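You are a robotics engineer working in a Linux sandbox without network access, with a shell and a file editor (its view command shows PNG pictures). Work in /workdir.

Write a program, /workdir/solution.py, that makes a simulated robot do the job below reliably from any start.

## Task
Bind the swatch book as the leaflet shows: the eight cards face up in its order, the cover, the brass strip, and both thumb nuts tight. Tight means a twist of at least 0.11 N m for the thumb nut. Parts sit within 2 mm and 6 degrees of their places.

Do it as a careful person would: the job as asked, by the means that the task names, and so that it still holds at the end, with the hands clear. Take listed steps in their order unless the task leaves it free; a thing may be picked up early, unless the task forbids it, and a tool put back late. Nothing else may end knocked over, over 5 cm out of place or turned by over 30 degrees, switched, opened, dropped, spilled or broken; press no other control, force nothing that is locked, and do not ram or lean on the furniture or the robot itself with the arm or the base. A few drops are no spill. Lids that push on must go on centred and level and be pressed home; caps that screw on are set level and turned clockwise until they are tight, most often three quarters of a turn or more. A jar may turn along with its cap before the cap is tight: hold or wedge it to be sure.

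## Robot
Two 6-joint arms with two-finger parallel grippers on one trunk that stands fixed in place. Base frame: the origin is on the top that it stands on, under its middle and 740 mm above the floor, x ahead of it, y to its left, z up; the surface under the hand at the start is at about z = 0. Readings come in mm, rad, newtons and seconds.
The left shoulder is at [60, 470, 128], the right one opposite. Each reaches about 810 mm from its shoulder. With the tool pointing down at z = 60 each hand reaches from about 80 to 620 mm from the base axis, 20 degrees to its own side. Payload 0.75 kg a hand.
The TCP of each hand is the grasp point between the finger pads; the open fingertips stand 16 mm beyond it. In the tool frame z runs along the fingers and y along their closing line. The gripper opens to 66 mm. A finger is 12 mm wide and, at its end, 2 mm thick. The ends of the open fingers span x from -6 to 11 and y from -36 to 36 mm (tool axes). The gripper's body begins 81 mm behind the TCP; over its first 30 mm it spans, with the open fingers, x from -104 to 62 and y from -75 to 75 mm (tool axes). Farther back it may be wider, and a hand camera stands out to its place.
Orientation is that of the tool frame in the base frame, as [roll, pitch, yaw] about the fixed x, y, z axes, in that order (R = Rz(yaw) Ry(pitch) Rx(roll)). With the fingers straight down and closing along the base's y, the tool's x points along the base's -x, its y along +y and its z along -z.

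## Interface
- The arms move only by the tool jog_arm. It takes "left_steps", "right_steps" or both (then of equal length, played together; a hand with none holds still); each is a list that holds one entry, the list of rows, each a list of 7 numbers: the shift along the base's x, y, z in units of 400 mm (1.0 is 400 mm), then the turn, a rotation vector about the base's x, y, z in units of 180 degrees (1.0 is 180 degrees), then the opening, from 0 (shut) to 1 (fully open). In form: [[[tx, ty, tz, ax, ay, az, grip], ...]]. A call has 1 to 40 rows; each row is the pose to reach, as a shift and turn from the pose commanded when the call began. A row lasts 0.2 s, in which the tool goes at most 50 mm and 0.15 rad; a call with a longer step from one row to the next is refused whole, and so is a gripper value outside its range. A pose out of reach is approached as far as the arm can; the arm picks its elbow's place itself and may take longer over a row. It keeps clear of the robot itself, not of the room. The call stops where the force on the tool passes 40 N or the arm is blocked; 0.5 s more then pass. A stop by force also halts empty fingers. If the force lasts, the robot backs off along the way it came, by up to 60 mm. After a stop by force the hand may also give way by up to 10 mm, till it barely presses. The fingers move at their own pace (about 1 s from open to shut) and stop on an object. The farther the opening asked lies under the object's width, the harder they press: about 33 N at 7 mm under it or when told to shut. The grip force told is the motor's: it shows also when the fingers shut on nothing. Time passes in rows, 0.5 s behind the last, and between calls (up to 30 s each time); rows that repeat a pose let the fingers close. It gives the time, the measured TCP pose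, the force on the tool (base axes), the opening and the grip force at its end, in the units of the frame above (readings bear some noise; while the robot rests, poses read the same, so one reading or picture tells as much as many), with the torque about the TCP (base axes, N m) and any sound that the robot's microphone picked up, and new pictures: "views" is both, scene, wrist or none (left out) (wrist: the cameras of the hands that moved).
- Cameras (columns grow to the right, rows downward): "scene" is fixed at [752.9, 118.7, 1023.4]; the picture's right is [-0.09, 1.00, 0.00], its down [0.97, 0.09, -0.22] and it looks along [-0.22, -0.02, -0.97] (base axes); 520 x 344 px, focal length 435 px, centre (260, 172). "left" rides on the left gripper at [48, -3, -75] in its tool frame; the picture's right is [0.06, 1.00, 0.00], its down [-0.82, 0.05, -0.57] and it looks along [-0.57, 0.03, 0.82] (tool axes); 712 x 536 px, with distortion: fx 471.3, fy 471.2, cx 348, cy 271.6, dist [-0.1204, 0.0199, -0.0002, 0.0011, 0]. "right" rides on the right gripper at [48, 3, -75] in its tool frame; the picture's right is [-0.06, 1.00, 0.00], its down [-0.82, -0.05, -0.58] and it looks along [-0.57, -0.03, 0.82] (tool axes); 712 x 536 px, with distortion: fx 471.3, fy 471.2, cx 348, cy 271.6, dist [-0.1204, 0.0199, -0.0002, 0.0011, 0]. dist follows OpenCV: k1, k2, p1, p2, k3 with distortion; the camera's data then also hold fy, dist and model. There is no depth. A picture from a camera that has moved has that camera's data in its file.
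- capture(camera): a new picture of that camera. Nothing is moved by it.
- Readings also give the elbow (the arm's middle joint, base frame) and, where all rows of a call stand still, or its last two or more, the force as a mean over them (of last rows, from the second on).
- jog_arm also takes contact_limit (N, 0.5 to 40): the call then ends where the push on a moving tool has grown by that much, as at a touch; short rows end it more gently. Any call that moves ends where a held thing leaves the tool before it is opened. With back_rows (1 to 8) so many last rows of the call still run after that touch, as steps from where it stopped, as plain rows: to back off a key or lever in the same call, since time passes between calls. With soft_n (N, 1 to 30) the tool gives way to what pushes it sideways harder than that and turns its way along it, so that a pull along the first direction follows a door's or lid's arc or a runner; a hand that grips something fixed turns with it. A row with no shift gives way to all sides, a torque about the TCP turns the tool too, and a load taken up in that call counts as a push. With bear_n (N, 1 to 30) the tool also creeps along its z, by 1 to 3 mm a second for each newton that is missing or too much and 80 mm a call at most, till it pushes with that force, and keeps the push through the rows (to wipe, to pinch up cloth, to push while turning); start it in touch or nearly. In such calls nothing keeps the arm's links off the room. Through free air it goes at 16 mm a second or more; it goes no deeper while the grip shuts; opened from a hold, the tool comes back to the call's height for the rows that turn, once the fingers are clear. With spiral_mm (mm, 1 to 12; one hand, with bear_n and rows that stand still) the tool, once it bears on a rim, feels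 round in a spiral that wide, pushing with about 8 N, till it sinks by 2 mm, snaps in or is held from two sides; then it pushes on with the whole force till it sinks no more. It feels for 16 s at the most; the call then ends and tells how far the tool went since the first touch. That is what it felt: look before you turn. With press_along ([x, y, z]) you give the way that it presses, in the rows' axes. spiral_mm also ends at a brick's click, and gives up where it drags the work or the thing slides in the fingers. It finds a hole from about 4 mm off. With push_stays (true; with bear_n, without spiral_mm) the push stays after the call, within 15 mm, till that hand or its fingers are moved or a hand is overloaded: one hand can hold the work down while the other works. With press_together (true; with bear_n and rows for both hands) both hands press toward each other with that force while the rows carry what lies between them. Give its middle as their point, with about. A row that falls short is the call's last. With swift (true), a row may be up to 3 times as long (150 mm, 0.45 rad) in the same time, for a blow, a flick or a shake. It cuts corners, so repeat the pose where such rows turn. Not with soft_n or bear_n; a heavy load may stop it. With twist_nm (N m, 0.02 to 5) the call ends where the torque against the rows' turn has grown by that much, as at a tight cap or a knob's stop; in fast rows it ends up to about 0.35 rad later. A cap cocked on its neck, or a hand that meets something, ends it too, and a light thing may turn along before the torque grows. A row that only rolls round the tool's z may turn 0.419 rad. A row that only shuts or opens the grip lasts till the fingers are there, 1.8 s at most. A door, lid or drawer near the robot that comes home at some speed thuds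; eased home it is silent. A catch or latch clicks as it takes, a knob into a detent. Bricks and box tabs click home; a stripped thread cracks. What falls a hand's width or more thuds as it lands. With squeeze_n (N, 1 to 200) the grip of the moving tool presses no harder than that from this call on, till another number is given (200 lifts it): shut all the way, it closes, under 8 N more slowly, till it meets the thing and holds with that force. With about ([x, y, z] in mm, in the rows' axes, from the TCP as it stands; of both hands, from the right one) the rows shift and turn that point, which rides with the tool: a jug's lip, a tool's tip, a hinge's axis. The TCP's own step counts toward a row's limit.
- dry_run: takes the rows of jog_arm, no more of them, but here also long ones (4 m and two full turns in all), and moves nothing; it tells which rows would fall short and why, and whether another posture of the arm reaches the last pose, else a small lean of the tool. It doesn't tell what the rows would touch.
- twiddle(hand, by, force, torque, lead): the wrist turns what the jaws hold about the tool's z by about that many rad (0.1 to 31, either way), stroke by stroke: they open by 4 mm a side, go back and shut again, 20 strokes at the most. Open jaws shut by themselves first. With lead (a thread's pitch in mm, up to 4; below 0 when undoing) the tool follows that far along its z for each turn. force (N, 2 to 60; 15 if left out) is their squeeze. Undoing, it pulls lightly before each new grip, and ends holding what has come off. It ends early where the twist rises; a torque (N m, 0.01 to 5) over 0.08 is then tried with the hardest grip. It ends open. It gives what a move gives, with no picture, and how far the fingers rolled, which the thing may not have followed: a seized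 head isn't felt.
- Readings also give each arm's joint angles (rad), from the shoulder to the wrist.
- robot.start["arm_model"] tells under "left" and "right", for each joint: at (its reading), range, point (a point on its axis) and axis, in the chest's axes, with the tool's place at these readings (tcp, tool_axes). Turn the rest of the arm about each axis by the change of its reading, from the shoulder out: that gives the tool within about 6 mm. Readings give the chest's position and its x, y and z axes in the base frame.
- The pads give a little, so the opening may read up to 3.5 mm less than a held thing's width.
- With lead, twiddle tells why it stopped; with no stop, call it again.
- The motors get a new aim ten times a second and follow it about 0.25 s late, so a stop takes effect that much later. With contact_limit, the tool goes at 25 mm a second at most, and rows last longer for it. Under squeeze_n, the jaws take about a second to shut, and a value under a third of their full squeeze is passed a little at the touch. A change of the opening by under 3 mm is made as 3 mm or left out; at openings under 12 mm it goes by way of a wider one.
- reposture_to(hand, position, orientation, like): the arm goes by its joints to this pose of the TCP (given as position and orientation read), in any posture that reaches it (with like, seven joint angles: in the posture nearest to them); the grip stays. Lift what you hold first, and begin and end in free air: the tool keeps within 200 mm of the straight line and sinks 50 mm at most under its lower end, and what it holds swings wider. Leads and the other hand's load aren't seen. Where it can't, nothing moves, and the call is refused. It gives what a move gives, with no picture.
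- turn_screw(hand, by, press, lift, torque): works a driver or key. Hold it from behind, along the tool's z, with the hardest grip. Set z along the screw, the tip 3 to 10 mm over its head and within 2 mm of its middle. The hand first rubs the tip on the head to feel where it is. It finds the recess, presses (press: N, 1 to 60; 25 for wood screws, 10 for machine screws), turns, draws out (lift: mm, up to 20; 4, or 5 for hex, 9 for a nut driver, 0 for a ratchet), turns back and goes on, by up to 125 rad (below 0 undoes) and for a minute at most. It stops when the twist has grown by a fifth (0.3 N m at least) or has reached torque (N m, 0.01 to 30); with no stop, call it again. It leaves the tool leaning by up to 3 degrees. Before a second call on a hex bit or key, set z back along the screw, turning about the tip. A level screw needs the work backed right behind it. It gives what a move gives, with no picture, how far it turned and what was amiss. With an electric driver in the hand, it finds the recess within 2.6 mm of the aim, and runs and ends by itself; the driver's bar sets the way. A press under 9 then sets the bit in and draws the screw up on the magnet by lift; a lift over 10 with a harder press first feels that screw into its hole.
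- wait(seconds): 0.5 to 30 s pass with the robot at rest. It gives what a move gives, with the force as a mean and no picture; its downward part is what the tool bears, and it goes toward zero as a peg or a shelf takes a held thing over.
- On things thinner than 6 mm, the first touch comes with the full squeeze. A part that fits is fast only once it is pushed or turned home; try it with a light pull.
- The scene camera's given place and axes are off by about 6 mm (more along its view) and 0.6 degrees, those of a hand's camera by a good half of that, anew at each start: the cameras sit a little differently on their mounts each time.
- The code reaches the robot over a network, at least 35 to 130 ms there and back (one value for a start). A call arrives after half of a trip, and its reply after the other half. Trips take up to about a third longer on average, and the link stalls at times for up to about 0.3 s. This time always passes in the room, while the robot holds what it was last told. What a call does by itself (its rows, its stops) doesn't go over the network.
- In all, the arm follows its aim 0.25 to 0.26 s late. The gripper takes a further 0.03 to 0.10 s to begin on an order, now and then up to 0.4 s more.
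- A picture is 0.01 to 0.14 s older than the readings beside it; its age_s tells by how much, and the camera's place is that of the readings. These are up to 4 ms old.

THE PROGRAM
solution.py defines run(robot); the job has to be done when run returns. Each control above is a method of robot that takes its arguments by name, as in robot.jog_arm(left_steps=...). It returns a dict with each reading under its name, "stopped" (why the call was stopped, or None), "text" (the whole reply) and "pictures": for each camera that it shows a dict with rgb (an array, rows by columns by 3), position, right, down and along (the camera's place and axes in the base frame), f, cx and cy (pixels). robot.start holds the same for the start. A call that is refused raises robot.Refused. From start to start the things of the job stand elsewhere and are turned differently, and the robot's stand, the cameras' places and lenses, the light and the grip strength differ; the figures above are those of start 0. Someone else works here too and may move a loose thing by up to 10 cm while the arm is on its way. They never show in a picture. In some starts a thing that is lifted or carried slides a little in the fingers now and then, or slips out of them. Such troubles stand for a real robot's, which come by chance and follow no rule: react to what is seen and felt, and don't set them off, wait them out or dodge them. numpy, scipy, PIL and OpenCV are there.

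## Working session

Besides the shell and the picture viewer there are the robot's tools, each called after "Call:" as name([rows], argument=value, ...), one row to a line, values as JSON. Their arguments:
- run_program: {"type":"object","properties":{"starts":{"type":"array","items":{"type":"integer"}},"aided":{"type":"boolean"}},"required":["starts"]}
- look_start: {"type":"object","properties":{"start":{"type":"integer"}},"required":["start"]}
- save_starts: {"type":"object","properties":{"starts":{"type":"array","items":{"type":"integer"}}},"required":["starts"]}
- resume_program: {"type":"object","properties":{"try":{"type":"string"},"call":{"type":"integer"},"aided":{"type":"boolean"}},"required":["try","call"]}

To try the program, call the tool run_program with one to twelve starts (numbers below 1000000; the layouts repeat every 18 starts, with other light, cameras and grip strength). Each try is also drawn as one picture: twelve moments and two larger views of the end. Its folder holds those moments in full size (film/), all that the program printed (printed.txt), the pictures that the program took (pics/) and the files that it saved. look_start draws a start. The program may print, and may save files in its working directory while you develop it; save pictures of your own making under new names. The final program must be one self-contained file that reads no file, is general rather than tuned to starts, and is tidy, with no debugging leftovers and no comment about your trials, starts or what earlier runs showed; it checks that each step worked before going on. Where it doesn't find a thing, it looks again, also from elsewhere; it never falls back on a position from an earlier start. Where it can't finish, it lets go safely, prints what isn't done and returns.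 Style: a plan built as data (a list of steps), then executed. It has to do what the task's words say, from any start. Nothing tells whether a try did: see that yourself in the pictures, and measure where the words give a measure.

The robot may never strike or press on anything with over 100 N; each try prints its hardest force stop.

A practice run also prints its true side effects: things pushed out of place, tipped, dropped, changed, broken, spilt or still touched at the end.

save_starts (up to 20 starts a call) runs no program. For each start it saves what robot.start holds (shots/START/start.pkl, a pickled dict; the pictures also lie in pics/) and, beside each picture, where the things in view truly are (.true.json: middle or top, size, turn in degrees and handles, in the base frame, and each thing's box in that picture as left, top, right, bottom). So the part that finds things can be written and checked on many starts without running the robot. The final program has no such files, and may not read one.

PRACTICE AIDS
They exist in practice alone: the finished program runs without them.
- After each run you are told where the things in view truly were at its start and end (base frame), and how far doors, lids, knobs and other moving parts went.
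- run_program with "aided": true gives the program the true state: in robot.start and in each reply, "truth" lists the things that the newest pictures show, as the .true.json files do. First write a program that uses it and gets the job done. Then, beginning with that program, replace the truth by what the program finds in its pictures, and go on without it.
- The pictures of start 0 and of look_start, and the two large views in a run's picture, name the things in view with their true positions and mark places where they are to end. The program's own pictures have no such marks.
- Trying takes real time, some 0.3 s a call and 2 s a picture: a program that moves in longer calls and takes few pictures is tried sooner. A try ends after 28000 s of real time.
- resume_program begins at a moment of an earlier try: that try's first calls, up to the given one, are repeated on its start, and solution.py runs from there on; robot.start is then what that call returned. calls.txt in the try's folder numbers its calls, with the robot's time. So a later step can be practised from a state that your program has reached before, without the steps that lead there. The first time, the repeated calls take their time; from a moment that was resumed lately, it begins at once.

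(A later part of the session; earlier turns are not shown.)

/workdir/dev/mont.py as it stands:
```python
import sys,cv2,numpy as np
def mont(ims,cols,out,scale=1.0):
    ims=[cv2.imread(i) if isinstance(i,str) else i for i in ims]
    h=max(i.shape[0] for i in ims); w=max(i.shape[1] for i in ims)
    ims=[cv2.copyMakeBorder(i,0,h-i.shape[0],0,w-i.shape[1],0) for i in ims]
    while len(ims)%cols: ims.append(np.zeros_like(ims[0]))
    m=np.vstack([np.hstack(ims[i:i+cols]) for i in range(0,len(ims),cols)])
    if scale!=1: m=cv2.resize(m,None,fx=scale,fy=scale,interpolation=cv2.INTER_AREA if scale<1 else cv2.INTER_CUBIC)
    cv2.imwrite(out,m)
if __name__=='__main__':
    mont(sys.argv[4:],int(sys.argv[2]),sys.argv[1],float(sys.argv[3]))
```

```bash
cd /workdir/runs; grep -n -E "DROPPED|Trouble|CHECKPOINT|==|LOCATE|wiped|STOP|TEXT|off_posts|sink|grip " 032_start21/log.txt | sed -n '/put the pink/,$p' | cut -c1-190 | head -120
```

```text
308:CHECKPOINT 557 918s put the pink on the posts t928
309:== pink R right c6.8 lean-10 off13 from [  80.  -188.    19.4    0.     0.   180. ] via [ -80.  -275.    19.4    0.     0.   180. ]
315:[580 961s] sink right [-0.85  0.15 -0.21  0.81  0.72  2.26]
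316:[581 963s] grip 53.4 11.4
322:[594 985s] sink right [ 0.04 -0.14  0.35 -0.23  0.09  0.49]
325:== pink S right c1.7 lean15 off-13 from [ -79.68 -274.9    19.27    0.08    0.02  179.62] 
331:[613 1013s] sink right [ 0.03 -0.09  0.47  0.09 -0.14  0.44]
332:[614 1015s] grip 53.4 10.4
335:DROPPED pink swing [ -64.16 -182.17   69.38    1.41    6.    149.41]
336:Trouble with 'put the pink on the posts': synthetic drop
337:CHECKPOINT 619 1024s before recover
338:[620 1027s] grip 0.0 0.1
340:== pink S right c5.9 lean25 off22 from [ -68.12 -210.48   19.02   -8.49   -3.07  160.46] 
343:  LOCATE pink True [ -68.19 -208.65   19.26   -8.33   -3.52  157.86] top 9 [([-73.0, -212.0, 18.0], 158.0, 9)]
347:  LOCATE pink True [ -68.2  -208.71   19.27   -8.28   -3.5   157.88] top 9 [([-73.0, -212.0, 18.0], 158.0, 9)]
348:[644 1072s] sink right [-0.23 -0.22  0.75 -0.86  0.32 -1.65]
349:[645 1074s] grip 53.4 11.3
357:     off_posts 0.54 h 40.4 [-0.46 -0.14 42.72  0.04  0.11 -0.41]
358:[660 1096s] sink right [ 0.11 -0.04  0.4  -0.24  0.54 -0.59]
359:[663 1100s] sink right [ 0.11 -0.09  0.57 -0.11  0.92  2.73]
362:     off_posts 0.89 h 28.8 [-0.82  0.22 31.15 -0.02 -0.03 -0.58]
363:[666 1103s] sink right [-0.25  0.13  0.66 -0.35  0.21  0.33]
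368:     off_posts 0.45 h 17.3 [-0.2   0.03 19.39  0.84 -0.04 -0.56]
369:CHECKPOINT 670 1108s put the cover on the posts t1124
370:== cover S left c1.8 lean15 off13 from [35.  0. 21.  0.  0. 90.] 
376:[692 1157s] sink left [ 0.51  0.71 -0.02 -0.02  0.16  0.14]
377:[693 1158s] grip 53.0 21.9
382:DROPPED cover come_down [-72.15   2.98  81.6   -0.12   0.55  89.55]
383:Trouble with 'put the cover on the posts': synthetic drop
384:CHECKPOINT 701 1171s before recover
385:[702 1173s] grip 0.0 17.3
389:== cover S left c3.3 lean15 off1 from [-71.76  -0.04  51.06  23.71  -0.    88.  ] 
392:  LOCATE cover True [-73.37   0.69  50.73  23.06   0.54  87.42] top 23 [([-79.0, -3.0, 49.0], 87.0, 23)]
396:  LOCATE cover True [-73.55   0.63  50.27  22.7    0.16  87.26] top 23 [([-79.0, -3.0, 49.0], 87.0, 23)]
397:[732 1231s] sink left [ 0.73 -0.03  0.12 -0.88 -0.2  -0.35]
398:[733 1233s] grip 53.8 22.2
406:     off_posts 1.07 h 43.8 [-1.   -0.43 47.09  1.61  0.33 -0.28]
410:     off_posts 1.74 h 43.4 [-0.03 -1.7  46.59  2.15  0.14  0.25]
414:     off_posts 2.02 h 43.7 [-0.25 -1.46 47.56  0.08  0.22  0.73]
418:     off_posts 1.65 h 43.4 [-1.58 -0.13 47.33  0.16  0.04  0.17]
422:     off_posts 1.67 h 43.3 [ 0.22  0.3  45.5   5.25  0.15  1.51]
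426:     off_posts 0.57 h 43.9 [-0.55 -0.07 46.98  2.52  0.18 -0.4 ]
427:[807 1325s] sink left [ 1.   -1.92  0.3  -0.34  1.24 -1.56]
428:[810 1329s] sink left [ 2.26 -1.13 -0.06 -2.21  1.96 -8.92]
431:     off_posts 2.76 h 44.0 [-2.03 -1.95 45.91  4.28  1.05  0.13]
435:     off_posts 0.86 h 45.1 [-0.7  -0.22 48.49 -0.84  1.28 -0.29]
436:[825 1349s] sink left [ 2.44  1.64 -0.14 -1.91  2.58 -4.57]
437:[829 1354s] sink left [  4.38   3.04  -0.19  -2.13   2.64 -12.57]
440:     off_posts 3.76 h 45.8 [-2.47 -2.18 48.88 -1.95  2.16  0.37]
444:     off_posts 4.53 h 46.3 [-4.26 -1.06 49.13 -0.9   2.02 -0.39]
445:Trouble with 'put the cover on the posts': the cover does not go onto the posts
446:CHECKPOINT 842 1372s before recover
447:[843 1373s] grip 49.9 22.0
451:== cover S left c2.5 lean10 off1 from [-69.17   6.76  49.46  23.71  -0.    90.  ] 
454:  LOCATE cover True [-70.82   6.52  53.4   30.26   0.46  90.  ] top 30 [([-77.0, 3.0, 52.0], 90.0, 30)]
455:== cover S left c4.1 lean15 off1 from [-70.82   6.52  53.4   30.26   0.46  90.  ] 
458:  LOCATE cover True [-70.96   6.4   53.4   30.18   0.49  89.98] top 30 [([-77.0, 3.0, 52.0], 90.0, 30)]
462:  LOCATE cover True [-71.23   6.36  52.91  29.66   0.03  89.97] top 30 [([-77.0, 3.0, 52.0], 90.0, 30)]
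463:[874 1433s] sink left [ 0.32 -0.62 -0.23  0.78 -0.29  0.15]
464:[875 1434s] grip 53.0 21.9
472:     off_posts 0.51 h 43.0 [-0.57  0.07 45.96  1.07 -1.05 -0.06]
473:[892 1456s] sink left [-0.82 -1.    0.02  0.24  1.11  0.05]
474:[895 1459s] sink left [-0.54 -0.88 -0.2   1.43  1.24 -2.33]
477:     off_posts 2.20 h 43.1 [ -1.67   1.29  38.59   4.67 -10.04  -0.3 ]
481:     off_posts 1.09 h 43.2 [-0.79  0.69 46.63  0.38 -0.63  0.08]
485:     off_posts 1.62 h 43.3 [-1.56  0.41 47.02 -0.38 -0.64  0.11]
489:     off_posts 0.76 h 43.3 [-0.6   0.46 46.91  0.15 -0.45  0.03]
490:[935 1514s] sink left [ 0.57  0.32  0.08 -0.75  2.94 -1.17]
491:[939 1518s] sink left [ 1.36  0.64 -0.25 -0.73  1.4  -3.07]
494:     off_posts 1.63 h 41.5 [-1.54 -0.55 42.05  6.87 -1.79  0.32]
498:     off_posts 3.36 h 43.2 [-1.33  1.14 46.32  2.49  0.13  2.02]
502:     off_posts 0.99 h 43.6 [-1.03 -0.04 47.29  0.1   0.41 -0.32]
503:[965 1552s] sink left [ 1.08  0.23  0.23 -1.27  1.36 -3.25]
504:[968 1557s] sink left [  2.83   1.54  -0.29  -3.2    2.74 -10.96]
507:     off_posts 4.71 h 43.6 [-2.91 -2.98 47.51  0.09  0.1   0.75]
511:     off_posts 1.46 h 46.4 [-0.45 -1.1  48.88  0.14  2.07 -0.41]
515:     off_posts 3.71 h 45.8 [-0.39 -2.55 48.94 -0.66  1.58  1.41]
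516:Trouble with 'put the cover on the posts': the cover does not go onto the posts
517:CHECKPOINT 992 1592s before recover
518:[993 1593s] grip 50.3 20.0
520:[1010 1627s] sink left [  1.31   0.12  -0.28  -0.03   1.31 -10.77]
521:  STOP jog_arm stopped in row 1 (left hand): the force on the tool passed its limit at 49 N (the readings are from after the stop); the commanded pose is now the measured one
522:Trouble with 'put the cover on the posts': the left arm was stopped: stopped in row 1 (left hand): the force on the tool passed its limit at 49 N (the readings are from after the stop); 
523:CHECKPOINT 1011 1628s before recover
524:[1012 1629s] grip 0.0 17.3
526:== cover S left c5.6 lean-0 off-0 from [-77.89 239.74  18.17  10.74  -0.     2.  ] 
529:  LOCATE cover True [-78.86 239.12  17.42  11.44  -0.09   1.47] top 11 [([-83.0, 236.0, 16.0], 2.0, 11)]
533:  LOCATE cover True [-78.6  239.16  17.66  11.51  -0.02   1.49] top 12 [([-83.0, 236.0, 16.0], 2.0, 11)]
534:[1035 1670s] sink left [ 0.36  0.67  0.1   0.17  0.67 -1.83]
535:[1036 1672s] grip 53.0 21.9
543:     off_posts 0.67 h 42.3 [ 0.36  0.43 46.42 -0.36 -0.02  0.29]
544:[1054 1700s] sink left [ 0.48  0.95 -0.28 -0.05  1.93  0.67]
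545:[1058 1704s] sink left [ 0.47  0.89 -0.3   0.82  0.86 -0.63]
548:     off_posts 1.40 h 31.9 [-0.9   0.75 36.07 -0.77  0.09  0.37]
549:[1063 1709s] sink left [ 0.66  1.18 -0.43  0.69  1.66 -4.01]
554:     off_posts 2.76 h 24.5 [-1.3   1.42 26.3   6.48 -0.19  0.76]
555:Trouble with 'put the cover on the posts': it does not pass its check
556:CHECKPOINT 1067 1715s before recover
562:     off_posts 2.58 h 24.8 [-0.96  1.42 26.54  6.78 -0.19  0.75]
563:== cover S left c1.3 lean-0 off-0 from [-76.25  -1.12  43.54   6.78  -0.19  90.17] 
566:  LOCATE cover True [-76.42  -0.97  43.48   6.73  -0.33  90.18] top 7 [([-82.0, -4.0, 41.0], 90.0, 6)]
570:  LOCATE cover True [-76.26  -1.29  43.17   6.73  -0.09  90.17] top 7 [([-82.0, -4.0, 41.0], 90.0, 6)]
571:[1091 1762s] sink left [-0.01  0.14  0.09  0.27 -0.73  1.47]
572:[1092 1764s] grip 53.4 21.5
577:  STOP jog_arm stopped in row 2 (left hand): the held thing left the tool; the commanded pose is now the measured one
578:Trouble with 'put the cover on the posts': the left arm was stopped: stopped in row 2 (left hand): the held thing left the tool; the commanded pose is now the measured one
579:CHECKPOINT 1103 1780s before recover
580:[1104 1782s] grip 10.1 22.0
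599:Trouble with 'put the cover on the posts': the right arm cannot reach that far
600:CHECKPOINT 1144 1876s before recover
619:Trouble with 'put the cover on the posts': the right arm cannot reach that far
620:CHECKPOINT 1182 1968s take the hands clear t3401
```

```bash
cd /workdir/runs; sed -n '386,446p;548,600p' 032_start21/log.txt | cut -c1-170
```

```text
survey [('cover', [-72.0, -0.0, 88.0]), ('strip', [110.0, 2.0, 90.0]), ('first ', [9.0, -129.0, 0.0]), ('second', [15.0, 123.0, 0.0])]
  o106 register r24 130 0.77 d [ 0.1   0.04 -0.05 -0.2   0.7  -0.16]
  o106 match cover r24 34 0.58 d [ 0.24 -0.15 -2.2  -0.11 -2.69 -9.68]
== cover S left c3.3 lean15 off1 from [-71.76  -0.04  51.06  23.71  -0.    88.  ] 
  o107 register r24 140 0.88 d [-0.05  0.06 -0.07 -0.11 -0.24 -0.2 ]
  o107 match cover r50 108 0.93 d [-0.65  0.27 -0.75  0.67  1.36 -0.95]
  LOCATE cover True [-73.37   0.69  50.73  23.06   0.54  87.42] top 23 [([-79.0, -3.0, 49.0], 87.0, 23)]
[728 1227s] come_down left [ 0.37  0.24  0.23 -0.75  0.52  3.38]
  o108 register r24 92 0.88 d [-0.13  0.05 -0.06  0.04 -0.21 -0.25]
  o108 match cover r50 105 0.94 d [-0.36 -0.42  0.   -0.06 -0.02 -0.5 ]
  LOCATE cover True [-73.55   0.63  50.27  22.7    0.16  87.26] top 23 [([-79.0, -3.0, 49.0], 87.0, 23)]
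[732 1231s] sink left [ 0.73 -0.03  0.12 -0.88 -0.2  -0.35]
[733 1233s] grip 53.8 22.2
  o109 register r24 45 0.90 d [-0.02 -0.03 -0.04 -0.38 -0.25  0.62]
  o109 match cover r40 80 0.86 d [-1.5   2.96 -1.44  0.69 -2.3   0.36]
  o110 register r24 103 0.86 d [ 0.04 -0.1   0.01 -0.22 -0.13 -0.04]
  o110 match cover r40 85 0.91 d [ 0.18  0.21 -0.    0.08 -0.02  0.13]
[747 1253s] come_down left [ 0.85  0.09  0.41 -0.38  0.9  -0.18]
  o111 register r24 92 0.88 d [-0.03  0.05 -0.05 -0.1  -0.09  0.18]
  o111 match cover r40 86 0.93 d [ 1.71 -0.49  0.15 -0.1  -0.08  0.78]
     off_posts 1.07 h 43.8 [-1.   -0.43 47.09  1.61  0.33 -0.28]
[758 1266s] come_down left [ 0.62  0.92 -0.28 -1.37  0.15  0.61]
  o112 register r24 81 0.83 d [-0.03  0.   -0.02 -0.13  0.09  0.13]
  o112 match cover r40 81 0.89 d [ 3.07 -0.47 -0.02  0.16 -0.15  1.2 ]
     off_posts 1.74 h 43.4 [-0.03 -1.7  46.59  2.15  0.14  0.25]
[769 1280s] come_down left [ 1.01  0.99 -0.73 -1.29  0.36 -1.14]
  o113 register r24 101 0.91 d [ 0.06  0.02 -0.07  0.16  0.12  0.12]
  o113 match cover r40 86 0.91 d [ 1.06 -0.78  0.02  0.03  0.01  0.39]
     off_posts 2.02 h 43.7 [-0.25 -1.46 47.56  0.08  0.22  0.73]
[780 1294s] come_down left [ 1.46  0.51  0.1  -0.1   1.29 -1.14]
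  o114 register r24 92 0.86 d [ 0.05 -0.   -0.02 -0.23 -0.07  0.09]
  o114 match cover r40 81 0.86 d [ 0.67 -1.43  0.28 -0.09 -0.05  0.05]
     off_posts 1.65 h 43.4 [-1.58 -0.13 47.33  0.16  0.04  0.17]
[791 1307s] come_down left [ 0.97  0.65 -0.28 -0.06 -0.78  3.3 ]
  o115 register r24 68 0.76 d [-0.03  0.05 -0.08 -0.03 -0.14  0.36]
  o115 match cover r40 82 0.92 d [ 5.9  -0.76  1.28 -0.58  0.37  2.66]
     off_posts 1.67 h 43.3 [ 0.22  0.3  45.5   5.25  0.15  1.51]
[802 1321s] come_down left [ 0.24  0.14  0.46 -0.49  0.47 -0.13]
  o116 register r24 75 0.86 d [-0.03 -0.08  0.01 -0.02 -0.22  0.08]
  o116 match cover r40 81 0.93 d [ 2.65 -0.08  0.06 -0.03  0.27  0.91]
     off_posts 0.57 h 43.9 [-0.55 -0.07 46.98  2.52  0.18 -0.4 ]
[807 1325s] sink left [ 1.   -1.92  0.3  -0.34  1.24 -1.56]
[810 1329s] sink left [ 2.26 -1.13 -0.06 -2.21  1.96 -8.92]
  o117 register r24 67 0.81 d [-0.06 -0.01 -0.05 -0.01 -0.    0.05]
  o117 match cover r40 81 0.93 d [ 3.18 -1.21  0.11 -0.09  0.35  1.21]
     off_posts 2.76 h 44.0 [-2.03 -1.95 45.91  4.28  1.05  0.13]
[822 1346s] come_down left [ 1.12  1.11  0.34 -0.38  0.69 -2.3 ]
  o118 register r24 71 0.91 d [ 0.07  0.03  0.07 -0.06 -0.03  0.08]
  o118 match cover r40 78 0.90 d [ 0.26  0.17  0.03 -0.02  0.04  0.12]
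     off_posts 0.86 h 45.1 [-0.7  -0.22 48.49 -0.84  1.28 -0.29]
[825 1349s] sink left [ 2.44  1.64 -0.14 -1.91  2.58 -4.57]
[829 1354s] sink left [  4.38   3.04  -0.19  -2.13   2.64 -12.57]
  o119 register r24 79 0.88 d [ 0.05 -0.02  0.05  0.38  0.21  0.37]
  o119 match cover r40 76 0.90 d [ 1.1  -2.2   0.19 -0.19  0.02  0.14]
     off_posts 3.76 h 45.8 [-2.47 -2.18 48.88 -1.95  2.16  0.37]
[840 1369s] come_down left [ 3.12  1.56  0.48 -1.04  4.18 -2.58]
  o120 register r24 83 0.94 d [-0.01 -0.02 -0.04 -0.07  0.34  0.12]
  o120 match cover r40 75 0.90 d [ 0.69 -1.08  0.12 -0.07  0.02  0.08]
     off_posts 4.53 h 46.3 [-4.26 -1.06 49.13 -0.9   2.02 -0.39]
Trouble with 'put the cover on the posts': the cover does not go onto the posts
CHECKPOINT 842 1372s before recover
     off_posts 1.40 h 31.9 [-0.9   0.75 36.07 -0.77  0.09  0.37]
[1063 1709s] sink left [ 0.66  1.18 -0.43  0.69  1.66 -4.01]
  o146 register r24 300 0.84 d [-0.06  0.03 -0.02 -0.35  0.43  0.05]
  o146 match cover r24 106 0.92 d [ 6.48 -0.16  0.52 -1.74  1.29  3.1 ]
  o146 locate_posts r12 19 0.56 d [ 0.   -0.   -0.26 -0.45 -0.14 -0.  ]
     back [-74.74   0.08  17.    -0.    -0.    89.41]
     off_posts 2.76 h 24.5 [-1.3   1.42 26.3   6.48 -0.19  0.76]
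Trouble with 'put the cover on the posts': it does not pass its check
CHECKPOINT 1067 1715s before recover
survey [('cover', [-72.0, 0.0, 90.0]), ('strip', [110.0, 0.0, 90.0]), ('first ', [9.0, -129.0, 0.0]), ('second', [15.0, 123.0, 0.0])]
  o148 register r24 293 0.82 d [ 0.07  0.01 -0.03 -0.45  0.55  0.01]
  o148 match cover r24 93 0.94 d [ 6.78 -0.15  0.77 -1.21  1.5   3.34]
  o148 locate_posts r12 13 0.62 d [ 0.   -0.    0.01 -0.25  0.09  0.  ]
     back [-74.82  -0.18  17.    -0.    -0.    89.42]
     off_posts 2.58 h 24.8 [-0.96  1.42 26.54  6.78 -0.19  0.75]
== cover S left c1.3 lean-0 off-0 from [-76.25  -1.12  43.54   6.78  -0.19  90.17] 
  o149 register r24 242 0.83 d [ 0.06  0.02 -0.   -0.13  0.44 -0.22]
  o149 match cover r50 97 0.96 d [-0.04 -0.14  0.03  0.15  0.16 -0.09]
  LOCATE cover True [-76.42  -0.97  43.48   6.73  -0.33  90.18] top 7 [([-82.0, -4.0, 41.0], 90.0, 6)]
[1086 1757s] come_down left [ 0.11 -0.03  0.05  0.93 -0.18  0.48]
  o150 register r24 170 0.85 d [ 0.02 -0.03  0.01 -0.48  0.6  -0.1 ]
  o150 match cover r50 106 0.97 d [-0.    0.24 -0.04 -0.32 -0.19 -0.28]
  LOCATE cover True [-76.26  -1.29  43.17   6.73  -0.09  90.17] top 7 [([-82.0, -4.0, 41.0], 90.0, 6)]
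[1091 1762s] sink left [-0.01  0.14  0.09  0.27 -0.73  1.47]
[1092 1764s] grip 53.4 21.5
  o151 register r24 118 0.86 d [ 0.05 -0.01  0.02  0.04  0.16 -0.16]
  o151 match cover r40 101 1.00 d [ 0.08  0.04 -0.2   0.24 -0.24 -0.1 ]
  o152 register r24 134 0.75 d [ 0.02 -0.05  0.   -0.33  0.36 -0.05]
  o152 match cover r40 99 0.98 d [ 0.    0.1  -0.   -0.02 -0.01 -0.06]
  STOP jog_arm stopped in row 2 (left hand): the held thing left the tool; the commanded pose is now the measured one
Trouble with 'put the cover on the posts': the left arm was stopped: stopped in row 2 (left hand): the held thing left the tool; the commanded pose is now the measured on
CHECKPOINT 1103 1780s before recover
[1104 1782s] grip 10.1 22.0
survey [('cover', None), ('strip', [-123.0, 2.0, 90.0]), ('first ', [9.0, -129.0, 0.0]), ('second', [15.0, 123.0, 0.0])]
  o154 register r24 130 0.60 d [ 0.1  -0.04 -0.02 -0.24  0.45  0.06]
  o154 match cover r24 11 0.19 d [-2.06  0.11  0.17 -0.34  0.23  3.56]
survey [('cover', None), ('strip', [-125.0, -2.0, 90.0]), ('first ', [9.0, -129.0, 0.0]), ('second', [15.0, 123.0, 0.0])]
  o156 register r24 224 0.78 d [ 0.04 -0.06 -0.11 -1.15  0.03  0.35]
[1124 1832s] lookout left (0, 230, 170)
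  o157 register r24 267 0.71 d [ 0.01  0.    0.01 -0.57  0.29 -0.1 ]
[1126 1836s] lookout left (-60, 120, 220)
  o158 register r24 245 0.68 d [-0.01  0.07  0.02 -0.03  0.27  0.28]
[1129 1841s] lookout left (-60, 20, 190)
  o159 register r24 190 0.66 d [ 0.02 -0.15  0.02  0.11  0.04  0.06]
[1131 1844s] lookout left (30, 90, 150)
  o160 register r24 190 0.79 d [-0.04 -0.11 -0.12 -0.68  0.08  0.42]
[1135 1855s] lookout left (-110, 300, 190)
  o161 register r24 305 0.79 d [-0.05 -0.08 -0.06 -0.4  -1.11  0.09]
[1141 1869s] lookout right (0, 230, 170)
  o162 register r24 332 0.72 d [ 0.01 -0.03 -0.15 -1.01 -0.9   0.26]
[1144 1876s] lookout right (-60, 120, 220)
Trouble with 'put the cover on the posts': the right arm cannot reach that far
CHECKPOINT 1144 1876s before recover
```

```bash
cd /workdir/runs/032_start21; python3 ../../dev/mont.py /tmp/m.png 3 0.62 o107.jpg o109.jpg o111.jpg o115.jpg o146.jpg o151.jpg o152.jpg o154.jpg o158.jpg
```

```text
(no output)
```

View /tmp/m.png

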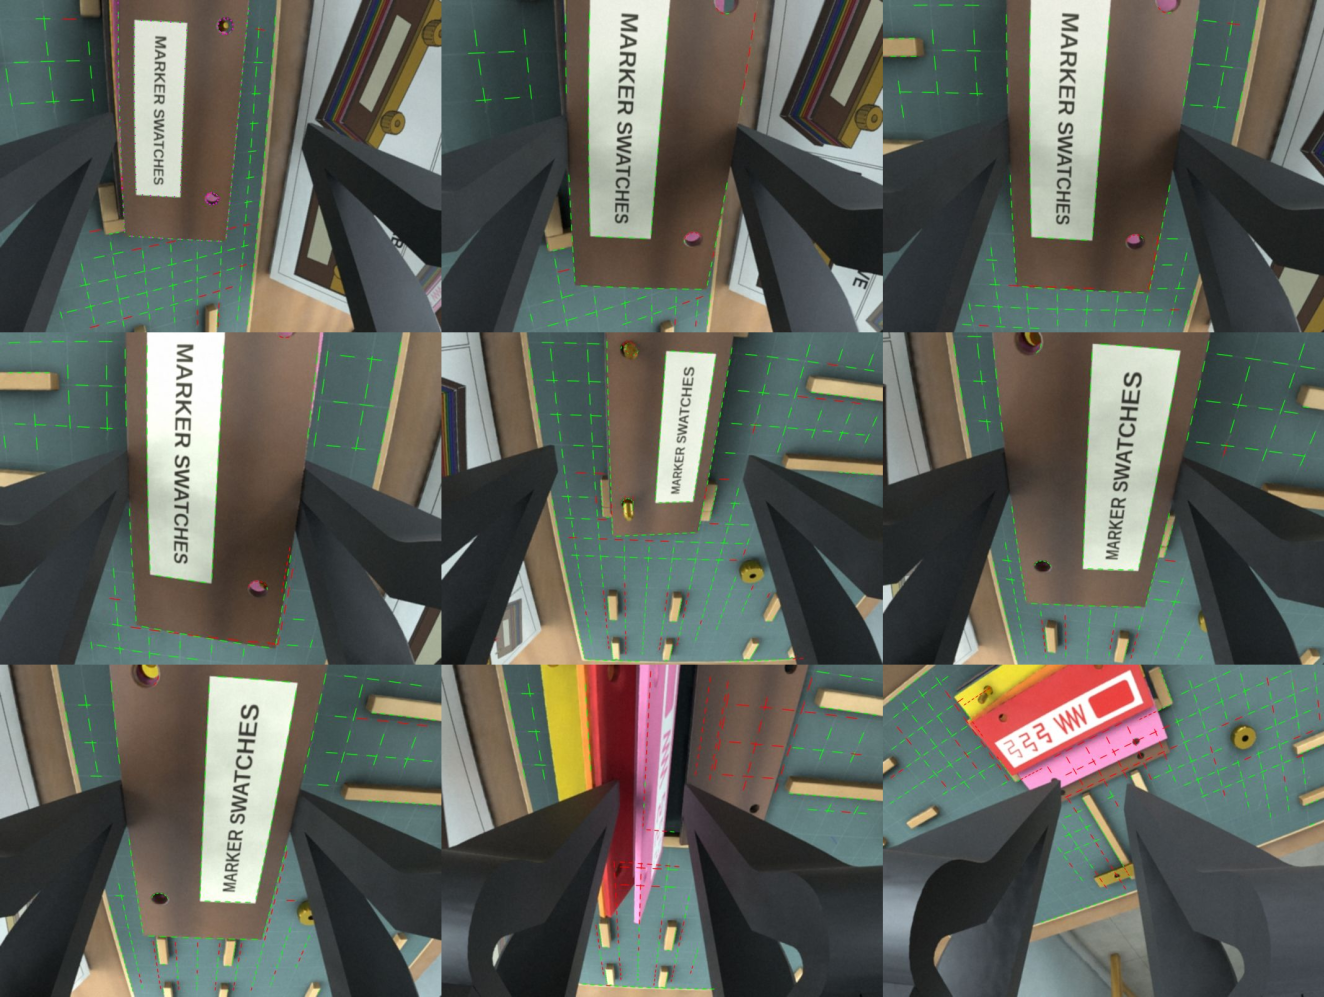

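```bash
cd /workdir/runs/032_start21; python3 ../../dev/mont.py /tmp/m.png 3 0.62 o108.jpg o110.jpg o117.jpg o120.jpg o122.jpg o123.jpg o124.jpg o126.jpg o140.jpg
```

```text
(no output)
```

View /tmp/m.png

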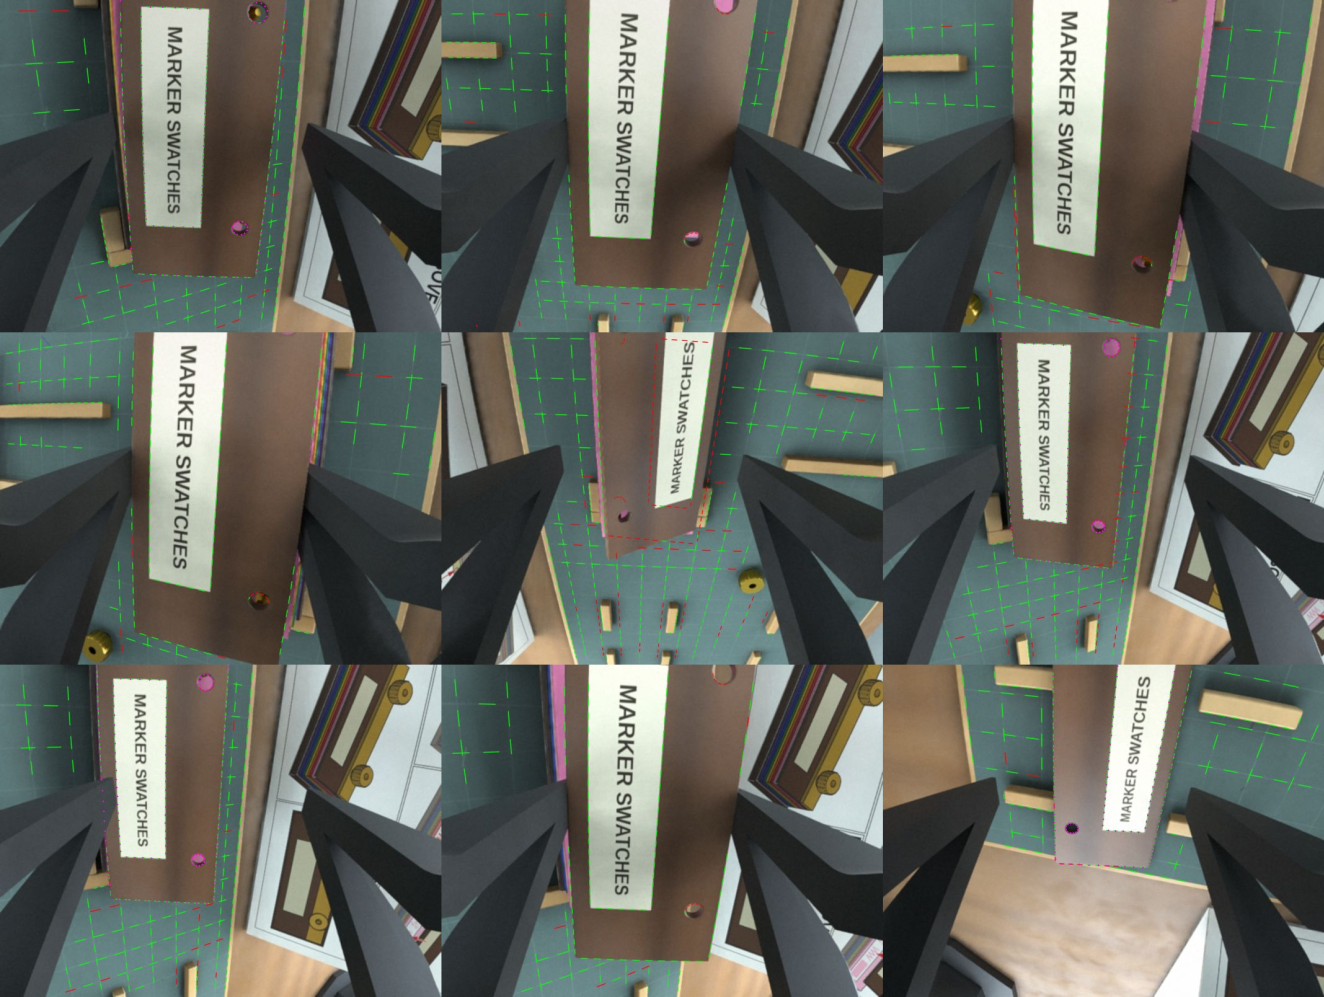

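```bash
cd /workdir/runs; for r in 030_start20 030_start22 032_start1; do echo "#### $r"; grep -n -B9 -A1 "STOP.*held thing" $r/log.txt | cut -c1-150; done; grep -l "held thing" */log.txt */printed.txt 2>/dev/null
```

```text
#### 030_start20
295-  o82 register r24 114 0.89 d [-0.   -0.17  0.09 -0.1   0.35  0.28]
296-  o82 match cover r50 112 0.97 d [ 0.1   0.23 -0.    0.11  0.02 -0.09]
297-[525 883s] come_down left [ 0.1   0.21 -0.45 -0.19  0.33  0.49]
298-  o83 register r24 70 0.92 d [-0.05  0.04 -0.04 -0.09  0.1   0.31]
299-  o83 match cover r50 107 0.97 d [-0.03 -0.06  0.03 -0.04 -0.04 -0.1 ]
300-[530 888s] sink left [ 0.05  0.1  -0.57 -0.65 -1.18  1.51]
301-[531 890s] grip 53.0 21.9
302-  o84 register r24 43 0.98 d [-0.03  0.08  0.03 -0.01 -0.12  0.04]
303-  o84 match cover r40 78 0.91 d [ 0.21  0.17 -0.13  0.66 -1.29  0.34]
304:  STOP jog_arm stopped in row 10 (left hand): the held thing left the tool; the commanded pose is now the measured one
305-Trouble with 'put the cover on the posts': the left arm was stopped: stopped in row 10 (left hand): the held thing left the tool; the commanded po
#### 030_start22
41-[82 158s] come_down left [-0.11 -0.05  0.26 -0.28  0.72 -1.23]
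42-  o17 register r24 26 0.93 d [-0.12 -0.04  0.12 -0.01  0.05 -0.04]
43-  o17 match purple r50 117 1.00 d [ 0.17  0.02 -0.06  0.03 -0.14  0.07]
44-[86 162s] sink left [-0.21  0.01 -0.    0.7   1.    0.67]
45-[87 164s] grip 53.3 12.3
46-  o18 register r24 10 0.59 d [-0.03  0.04  0.05  0.15  0.1   0.08]
47-  o18 match purple r40 108 0.96 d [ 0.21 -0.01  0.21 -0.09  0.7   0.09]
48-  o19 register r24 102 0.72 d [ 0.18 -0.23  0.05  0.54 -2.66  0.47]
49-  o19 match purple r40 110 0.98 d [-0.08 -0.55 -0.02  0.02 -0.03 -3.54]
50:  STOP jog_arm stopped in row 1 (left hand): the held thing left the tool; the commanded pose is now the measured one
51-Trouble with 'put the purple on the posts': the left arm was stopped: stopped in row 1 (left hand): the held thing left the tool; the commanded pos
#### 032_start1
83-  LOCATE purple True [ 65.8  222.78  20.41   4.46   1.45 164.13] top 5 [([54.0, 221.0, 20.0], 164.0, 3)]
84-[149 280s] come_down left [ 0.2  -0.1   0.03  0.6   0.57 -0.22]
85-  o27 register r24 35 0.92 d [ 0.04 -0.29  0.02  0.3  -0.13  0.42]
86-  o27 match purple r50 66 0.99 d [ 0.14 -0.11  0.01  0.06  0.09  0.42]
87-  LOCATE purple True [ 65.72 222.75  20.84   4.6    1.34 164.12] top 5 [([54.0, 221.0, 20.0], 164.0, 3)]
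88-[156 287s] sink left [ 0.69  0.67  0.06 -1.03  0.12 -1.66]
89-[157 289s] grip 53.3 9.7
90-  o28 register r24 15 0.88 d [-0.01 -0.16 -0.07 -0.01  0.01  0.17]
91-  o28 match purple r40 97 0.97 d [ 5.73  1.48 -0.38 -0.1   5.28 -0.48]
92:  STOP jog_arm stopped in row 9 (left hand): the held thing left the tool; the commanded pose is now the measured one
93-Trouble with 'put the purple on the posts': the left arm was stopped: stopped in row 9 (left hand): the held thing left the tool; the commanded pos
030_start20/log.txt
030_start22/log.txt
030_start27/log.txt
032_start1/log.txt
032_start21/log.txt
007_start0/printed.txt
030_start20/printed.txt
030_start22/printed.txt
030_start27/printed.txt
032_start1/printed.txt
032_start21/printed.txt
```

```bash
cd /workdir/runs; for r in 032_start1 032_start24; do echo "#### $r"; grep -n -E "DROPPED|Trouble|==|LOCATE|STOP|sink|grip " $r/log.txt | sed -n '/== first/,$p' | cut -c1-200 | head -62; done
```

```text
#### 032_start1
496:== first thumb nut R left c11.1 lean40 off1 from [ 133.5 -106.5   22.4    0.     0.     0. ] via [  0.   60.   22.4   0.    0.  -90. ]
502:[888 1490s] sink left [ 0.35  0.22 -0.09 -0.59 -0.75  0.34]
503:[889 1492s] grip 18.7 19.2
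506:DROPPED first thumb nut swing [124.93 -71.34  63.76 -10.36  18.32  22.83]
507:Trouble with 'set thumb nut 1 on its post': synthetic drop
509:[895 1502s] grip 0.0 14.5
515:== first thumb nut R left c10.1 lean40 off1 from [ 117.  -100.5   22.4    0.     0.     0. ] via [  0.   60.   22.4   0.    0.  -90. ]
518:  LOCATE first thumb nut True [ 112.91 -104.93   19.67   90.05  -26.23  -26.26] top 90 [([-14.0, -332.0, 8.0], 0.0, 20), ([107.0, -100.0, 19.0], -26.0, 90)]
519:== first thumb nut R right c15.5 lean-50 off-0 from [ 112.91 -104.93   19.67   90.05  -26.23  -26.26] via [ -78.8  -109.3    23.62   16.25   -7.85  145.11]
522:  LOCATE first thumb nut True [ 113.73 -104.32   17.03   96.62  -26.17  -27.57] top 96 [([-14.0, -332.0, 8.0], 0.0, 20), ([107.0, -100.0, 19.0], -26.0, 90)]
526:  LOCATE first thumb nut True [ 112.91 -105.18   19.71   90.4   -26.24  -26.28] top 90 [([-14.0, -332.0, 8.0], 0.0, 20), ([107.0, -100.0, 19.0], -26.0, 90)]
530:  LOCATE first thumb nut False [ 112.91 -105.18   19.71   90.4   -26.24  -26.28] top 90 [([-14.0, -332.0, 8.0], 0.0, 20), ([107.0, -100.0, 19.0], -26.0, 90)]
531:Trouble with 'set thumb nut 1 on its post': the first thumb nut is not where it was seen
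538:== first thumb nut R right c15.7 lean-50 off-0 from [ 112.91 -105.18   19.71   90.4   -26.24  -26.28] via [ -78.8  -109.3    23.62   16.25   -7.85  145.11]
541:  LOCATE first thumb nut True [ 113.86 -104.14   16.29   97.27  -26.17  -27.35] top 97 [([-14.0, -332.0, 8.0], 0.0, 20), ([107.0, -100.0, 19.0], -26.0, 90)]
542:== first thumb nut R right c19.5 lean50 off-0 from [ 113.86 -104.14   16.29   97.27  -26.17  -27.35] via [ -80.7  -108.8    23.62   16.23   -7.89 -124.77]
545:  LOCATE first thumb nut True [ 113.36 -103.82   18.38   92.78  -26.3   -25.78] top 92 [([-14.0, -332.0, 8.0], 0.0, 20), ([107.0, -100.0, 19.0], -26.0, 90)]
549:  LOCATE first thumb nut False [ 113.36 -103.82   18.38   92.78  -26.3   -25.78] top 92 [([-14.0, -332.0, 8.0], 0.0, 20), ([107.0, -100.0, 19.0], -26.0, 90)]
550:Trouble with 'set thumb nut 1 on its post': the first thumb nut is not where it was seen
555:== first thumb nut R right c15.8 lean-50 off-0 from [ 113.36 -103.82   18.38   92.78  -26.3   -25.78] via [ -79.3  -108.8    23.62   16.24   -7.88  175.2 ]
558:  LOCATE first thumb nut True [ 113.07 -103.3    15.12   99.17  -25.87  -30.32] top 98 [([-14.0, -332.0, 8.0], 0.0, 20), ([107.0, -100.0, 19.0], -26.0, 90)]
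559:== first thumb nut R right c20.6 lean-60 off-0 from [ 113.07 -103.3    15.12   99.17  -25.87  -30.32] via [ -78.47 -107.34   23.     39.93  -17.5   169.76]
562:  LOCATE first thumb nut True [ 112.86 -104.11   16.17   94.34  -26.13  -27.88] top 94 [([-14.0, -332.0, 8.0], 0.0, 20), ([107.0, -100.0, 19.0], -26.0, 90)]
566:  LOCATE first thumb nut True [ 112.99 -104.9    19.35   92.96  -26.15  -27.58] top 93 [([-14.0, -332.0, 8.0], 0.0, 20), ([107.0, -100.0, 19.0], -26.0, 90)]
567:[1027 1840s] sink right [-1.55  0.45  0.25 -1.3  -0.94  2.66]
568:[1028 1841s] grip 19.0 19.0
572:[1042 1867s] sink right [-0.28 -0.36 -0.24  0.6   0.95  0.88]
575:  LOCATE first thumb nut True [ -82.5  -104.64   22.85   39.73  -17.23  170.65] top 43 [([-14.0, -332.0, 8.0], 0.0, 20), ([-93.0, -111.0, 18.0], 90.0, 42)]
576:== first thumb nut R left c6.5 lean30 off-1 from [ -82.5  -104.64   22.85   39.73  -17.23  170.65] via [  0.    60.    22.4    0.     0.   -34.12]
579:  LOCATE first thumb nut True [ -81.83 -103.84   24.96   34.29  -17.23  170.65] top 38 [([-14.0, -332.0, 8.0], 0.0, 20), ([-93.0, -111.0, 18.0], 90.0, 42)]
580:== first thumb nut R left c5.9 lean-10 off0 from [ -81.83 -103.84   24.96   34.29  -17.23  170.65] via [ 0.   60.   22.4   0.    0.   58.83]
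583:  LOCATE first thumb nut True [ -82.09 -104.51   23.53   40.02  -18.11  169.94] top 43 [([-14.0, -332.0, 8.0], 0.0, 20), ([-93.0, -111.0, 18.0], 90.0, 42)]
587:  LOCATE first thumb nut True [ -82.11 -104.44   23.23   40.91  -17.72  170.29] top 44 [([-14.0, -332.0, 8.0], 0.0, 20), ([-93.0, -111.0, 18.0], 90.0, 42)]
588:[1072 1932s] sink left [-0.38  0.09  0.71 -0.89  0.17 -0.67]
589:[1073 1933s] grip 18.7 18.1
595:[1087 1958s] sink left [ 0.72  0.68  0.27 -0.74  0.48 -1.17]
598:== first thumb nut S left c0.0 lean-0 off-2 from [ 2.38 57.95 22.4  -0.04  0.06 -0.  ] 
604:[1104 1981s] sink left [ 0.07  0.09  0.28  0.47  0.65 -0.22]
605:[1105 1983s] grip 18.7 18.4
614:[1117 1999s] sink left [-0.27 -0.07  0.13  0.06 -0.09  0.25]
615:[1118 2000s] sink left [-0.38 -0.22  0.15 -0.4  -0.05 -0.37]
625:== second thumb nut R right c6.2 lean-0 off-1 from [  -5.98 -332.67   13.      0.      0.      0.  ] via [ -80.  -110.    22.4    0.     0.   -30. ]
628:  LOCATE second thumb nut True [  -6.45 -332.73   16.85   27.76   -6.23   -1.54] top 28 [([-14.0, -332.0, 8.0], 0.0, 20), ([-103.0, -43.0, 56.0], -47.0, 0)]
629:== second thumb nut R right c7.2 lean-10 off0 from [  -6.45 -332.73   16.85   27.76   -6.23   -1.54] via [ -80.  -110.    22.4    0.     0.   133.2]
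632:  LOCATE second thumb nut True [  -6.22 -331.6    15.74   22.01   -1.45    0.68] top 22 [([-14.0, -332.0, 8.0], 0.0, 20), ([-103.0, -43.0, 56.0], -47.0, 0)]
636:  LOCATE second thumb nut True [  -6.13 -331.53   15.22   21.33   -1.25    0.76] top 21 [([-14.0, -332.0, 8.0], 0.0, 20), ([-103.0, -43.0, 56.0], -47.0, 0)]
637:[1151 2077s] sink right [-0.56  0.04  0.56  0.48 -0.31  1.04]
638:[1152 2079s] grip 19.1 17.5
641:DROPPED second thumb nut swing [ -15.65 -313.93   67.19   20.2    -4.09   14.  ]
642:Trouble with 'set thumb nut 2 on its post': synthetic drop
644:[1158 2089s] grip 0.0 22.0
650:== second thumb nut R right c6.3 lean-0 off-0 from [ -12.08 -329.64   13.      0.      0.      0.  ] via [ -80.  -110.    22.4    0.     0.   -30. ]
653:  LOCATE second thumb nut True [ -16.05 -321.73   11.62  -89.56    2.59   -2.57] top 90 [([-24.0, -330.0, 10.0], -3.0, 90), ([-103.0, -43.0, 56.0], -47.0, 0)]
654:== second thumb nut R right c15.0 lean-50 off0 from [ -16.05 -321.73   11.62  -89.56    2.59   -2.57] via [ -79.3  -108.8    23.62  -17.98    0.8   -27.54]
657:  LOCATE second thumb nut True [ -16.13 -321.02   10.79  -90.23    2.59   -2.49] top 90 [([-24.0, -330.0, 10.0], -3.0, 90), ([-103.0, -43.0, 56.0], -47.0, 0)]
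661:  LOCATE second thumb nut True [ -16.01 -320.94   10.89  -90.32    2.59   -2.7 ] top 90 [([-24.0, -330.0, 10.0], -3.0, 90), ([-103.0, -43.0, 56.0], -47.0, 0)]
662:[1198 2182s] sink right [ 0.4   0.15 -0.01 -0.18 -0.42 -1.9 ]
663:[1199 2184s] grip 18.8 18.8
667:[1211 2207s] sink right [-0.19 -0.33 -0.36  0.07 -0.35 -0.57]
670:== second thumb nut S left c2.5 lean-0 off-1 from [ -79.23 -112.65   22.78   -0.59    0.69   -0.  ] 
673:  LOCATE second thumb nut False [ -79.23 -112.65   22.78   -0.59    0.69   -0.  ] top 1 [([-91.0, -213.0, 16.0], -51.0, 0), ([-103.0, -43.0, 56.0], -47.0, 0)]
675:== second thumb nut R right c6.2 lean-0 off-2 from [ -82.5 -211.5   22.4    0.     0.     0. ] via [ -80.  -110.    22.4    0.     0.     0. ]
#### 032_start24
388:== first thumb nut S left c0.0 lean-0 off-2 from [-130.5   64.5   22.4    0.     0.     0. ] 
394:[693 1153s] sink left [-0.29  0.11  0.16  0.78 -0.88  0.24]
395:[694 1155s] grip 18.8 17.1
398:DROPPED first thumb nut swing [-105.93    3.84   88.22    0.18    0.11   -8.44]
399:Trouble with 'set thumb nut 1 on its post': synthetic drop
401:[700 1167s] grip 0.0 25.4
407:== first thumb nut S left c0.0 lean-0 off-2 from [-136.5   18.    22.4    0.     0.     0. ] 
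413:  LOCATE first thumb nut True [-139.85   17.62   10.18  178.35    0.76   70.73] top 178 [([152.0, -42.0, 16.0], 38.0, 0), ([-141.0, 3.0, 16.0], 12.0, 180)]
414:Trouble with 'set thumb nut 1 on its post': the first thumb nut is not where it was seen
421:== first thumb nut NO LEG [-139.85   17.62   10.18  178.35    0.76   70.73]
423:== first thumb nut S left c0.0 lean-0 off-2 from [-135.    18.    22.4    0.     0.     0. ] 
429:[761 1305s] sink left [-0.56 -0.14 -0.13  1.31  0.2  -0.25]
430:[762 1307s] grip 18.7 18.1
439:Trouble with 'set thumb nut 1 on its post': the first thumb nut is not in the fingers as it should be
441:[778 1328s] grip 18.7 18.1
443:[788 1344s] sink left [-0.09  0.17 -0.02  0.42  1.02  1.65]
449:== first thumb nut S left c0.0 lean-0 off-2 from [-0.81 59.42 22.4   0.    0.    0.  ] 
455:  LOCATE first thumb nut True [  0.6   57.67  10.29 178.3    0.34  40.28] top 178 [([152.0, -42.0, 16.0], 38.0, 0), ([0.0, 43.0, 16.0], 10.0, 180)]
456:Trouble with 'set thumb nut 1 on its post': the first thumb nut is not where it was seen
461:== first thumb nut NO LEG [  0.6   57.67  10.29 178.3    0.34  40.28]
463:== first thumb nut S left c0.0 lean-0 off-2 from [ 1.5 57.  22.4  0.   0.   0. ] 
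469:  LOCATE first thumb nut True [  0.53  57.75  10.21 178.19  -0.38  12.84] top 178 [([152.0, -42.0, 16.0], 38.0, 0), ([0.0, 43.0, 16.0], 10.0, 180)]
470:Trouble with 'set thumb nut 1 on its post': the first thumb nut is not where it was seen
477:== first thumb nut NO LEG [  0.53  57.75  10.21 178.19  -0.38  12.84]
479:== first thumb nut S left c0.0 lean-0 off-2 from [ 1.5 57.  22.4  0.   0.   0. ] 
485:  LOCATE first thumb nut True [  0.73  57.71  10.31 178.62  -1.03  -6.17] top 178 [([152.0, -42.0, 16.0], 38.0, 0), ([0.0, 43.0, 16.0], 10.0, 180)]
486:Trouble with 'set thumb nut 1 on its post': the first thumb nut is not where it was seen
493:== first thumb nut NO LEG [  0.73  57.71  10.31 178.62  -1.03  -6.17]
495:== first thumb nut S left c0.0 lean-0 off-2 from [ 1.5 57.  22.4  0.   0.   0. ] 
501:  LOCATE first thumb nut True [  0.71  57.55  10.35 178.26   0.83  79.29] top 178 [([152.0, -42.0, 16.0], 38.0, 0), ([0.0, 43.0, 16.0], 10.0, 180)]
502:Trouble with 'set thumb nut 1 on its post': the first thumb nut is not where it was seen
509:== first thumb nut R left c62.5 lean40 off-1 from [  0.71  57.55  10.35 178.26   0.83  79.29] via [-0.   55.5  19.25 90.   90.    0.  ]
512:  LOCATE first thumb nut True [  0.72  56.89   9.98 179.56  -1.47  79.33] top 178 [([152.0, -42.0, 16.0], 38.0, 0), ([0.0, 43.0, 16.0], 10.0, 180)]
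516:  LOCATE first thumb nut True [   0.78   57.56    9.3  -179.67   -1.32   79.33] top 179 [([152.0, -42.0, 16.0], 38.0, 0), ([0.0, 43.0, 16.0], 10.0, 180)]
517:[944 1704s] sink left [-0.62  0.89  0.36  0.16  1.04 -1.55]
518:[945 1706s] grip 18.7 18.2
522:[960 1738s] sink left [-0.33 -0.59 -0.03  0.95  0.2  -0.45]
525:  LOCATE first thumb nut False [   0.54   54.73   20.83 -159.93   89.83  110.31] top 90 [([152.0, -42.0, 16.0], 38.0, 0), ([-7.0, 47.0, 19.0], 0.0, 90)]
526:== first thumb nut R left c14.5 lean70 off1 from [   0.54   54.73   20.83 -159.93   89.83  110.31] via [  -2.66   58.47   23.     -0.05   43.   -150.08]
529:  LOCATE first thumb nut True [  -5.48   53.88   20.45 -176.93   88.88   93.12] top 91 [([152.0, -42.0, 16.0], 38.0, 0), ([-7.0, 47.0, 19.0], 0.0, 90)]
530:== first thumb nut R left c14.6 lean70 off1 from [  -5.48   53.88   20.45 -176.93   88.88   93.12] via [  -2.66   58.47   23.     -0.06   43.   -150.08]
533:  LOCATE first thumb nut True [  -5.6    54.01   20.45 -177.43   88.75   92.82] top 91 [([152.0, -42.0, 16.0], 38.0, 0), ([-7.0, 47.0, 19.0], 0.0, 90)]
537:  LOCATE first thumb nut True [  -5.6    54.18   20.04 -177.82   88.41   92.26] top 92 [([152.0, -42.0, 16.0], 38.0, 0), ([-7.0, 47.0, 19.0], 0.0, 90)]
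538:[983 1782s] sink left [-0.03 -0.12 -0.32 -0.54 -0.27  0.84]
539:[984 1784s] grip 18.7 18.8
545:[996 1804s] sink left [ 0.11 -0.2  -0.24  0.04  0.15 -0.25]
548:== first thumb nut S left c0.0 lean-0 off1 from [   5.95   63.28   22.93    2.18    1.19 -150.66] 
554:[1015 1833s] sink left [ 0.3   0.61 -0.16  0.44  0.05  0.62]
555:[1016 1835s] grip 18.6 18.8
564:[1029 1853s] sink left [ 0.41  0.45 -0.19  0.28 -0.66  0.58]
565:[1030 1854s] sink left [ 0.4   0.46 -0.22 -0.24 -0.56 -0.33]
575:== second thumb nut R left c9.5 lean30 off1 from [154.5 -27.   22.4   0.    0.    0. ] via [  0.   60.   22.4   0.    0.  120. ]
581:[1053 1893s] sink left [ 0.04 -0.12  0.21 -0.76 -0.08  0.12]
582:[1054 1895s] grip 19.0 18.0
585:DROPPED second thumb nut swing [ 95.05 -10.29  55.03  31.3    6.6  -60.43]
586:Trouble with 'set thumb nut 2 on its post': synthetic drop
588:[1060 1907s] grip 0.0 11.2
592:== second thumb nut R left c6.0 lean20 off0 from [97.5  9.  22.4  0.   0.   0. ] via [  0.   60.   22.4   0.    0.  -90. ]
595:  LOCATE second thumb nut True [ 95.35  13.87  19.   -88.25   0.73  -0.7 ] top 88 [([94.0, -7.0, 19.0], 179.0, 90), ([-94.0, -53.0, 56.0], -105.0, 0)]
596:== second thumb nut R left c12.7 lean-50 off0 from [ 95.35  13.87  19.   -88.25   0.73  -0.7 ] via [   1.2    59.3    23.62  -18.      0.22 -119.31]
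599:  LOCATE second thumb nut True [ 95.29  13.39  18.15 -89.99   0.73  -0.91] top 90 [([94.0, -7.0, 19.0], 179.0, 90), ([-94.0, -53.0, 56.0], -105.0, 0)]
603:  LOCATE second thumb nut True [ 95.43  13.67  19.65 -90.22   0.73  -1.07] top 90 [([94.0, -7.0, 19.0], 179.0, 90), ([-94.0, -53.0, 56.0], -105.0, 0)]
```

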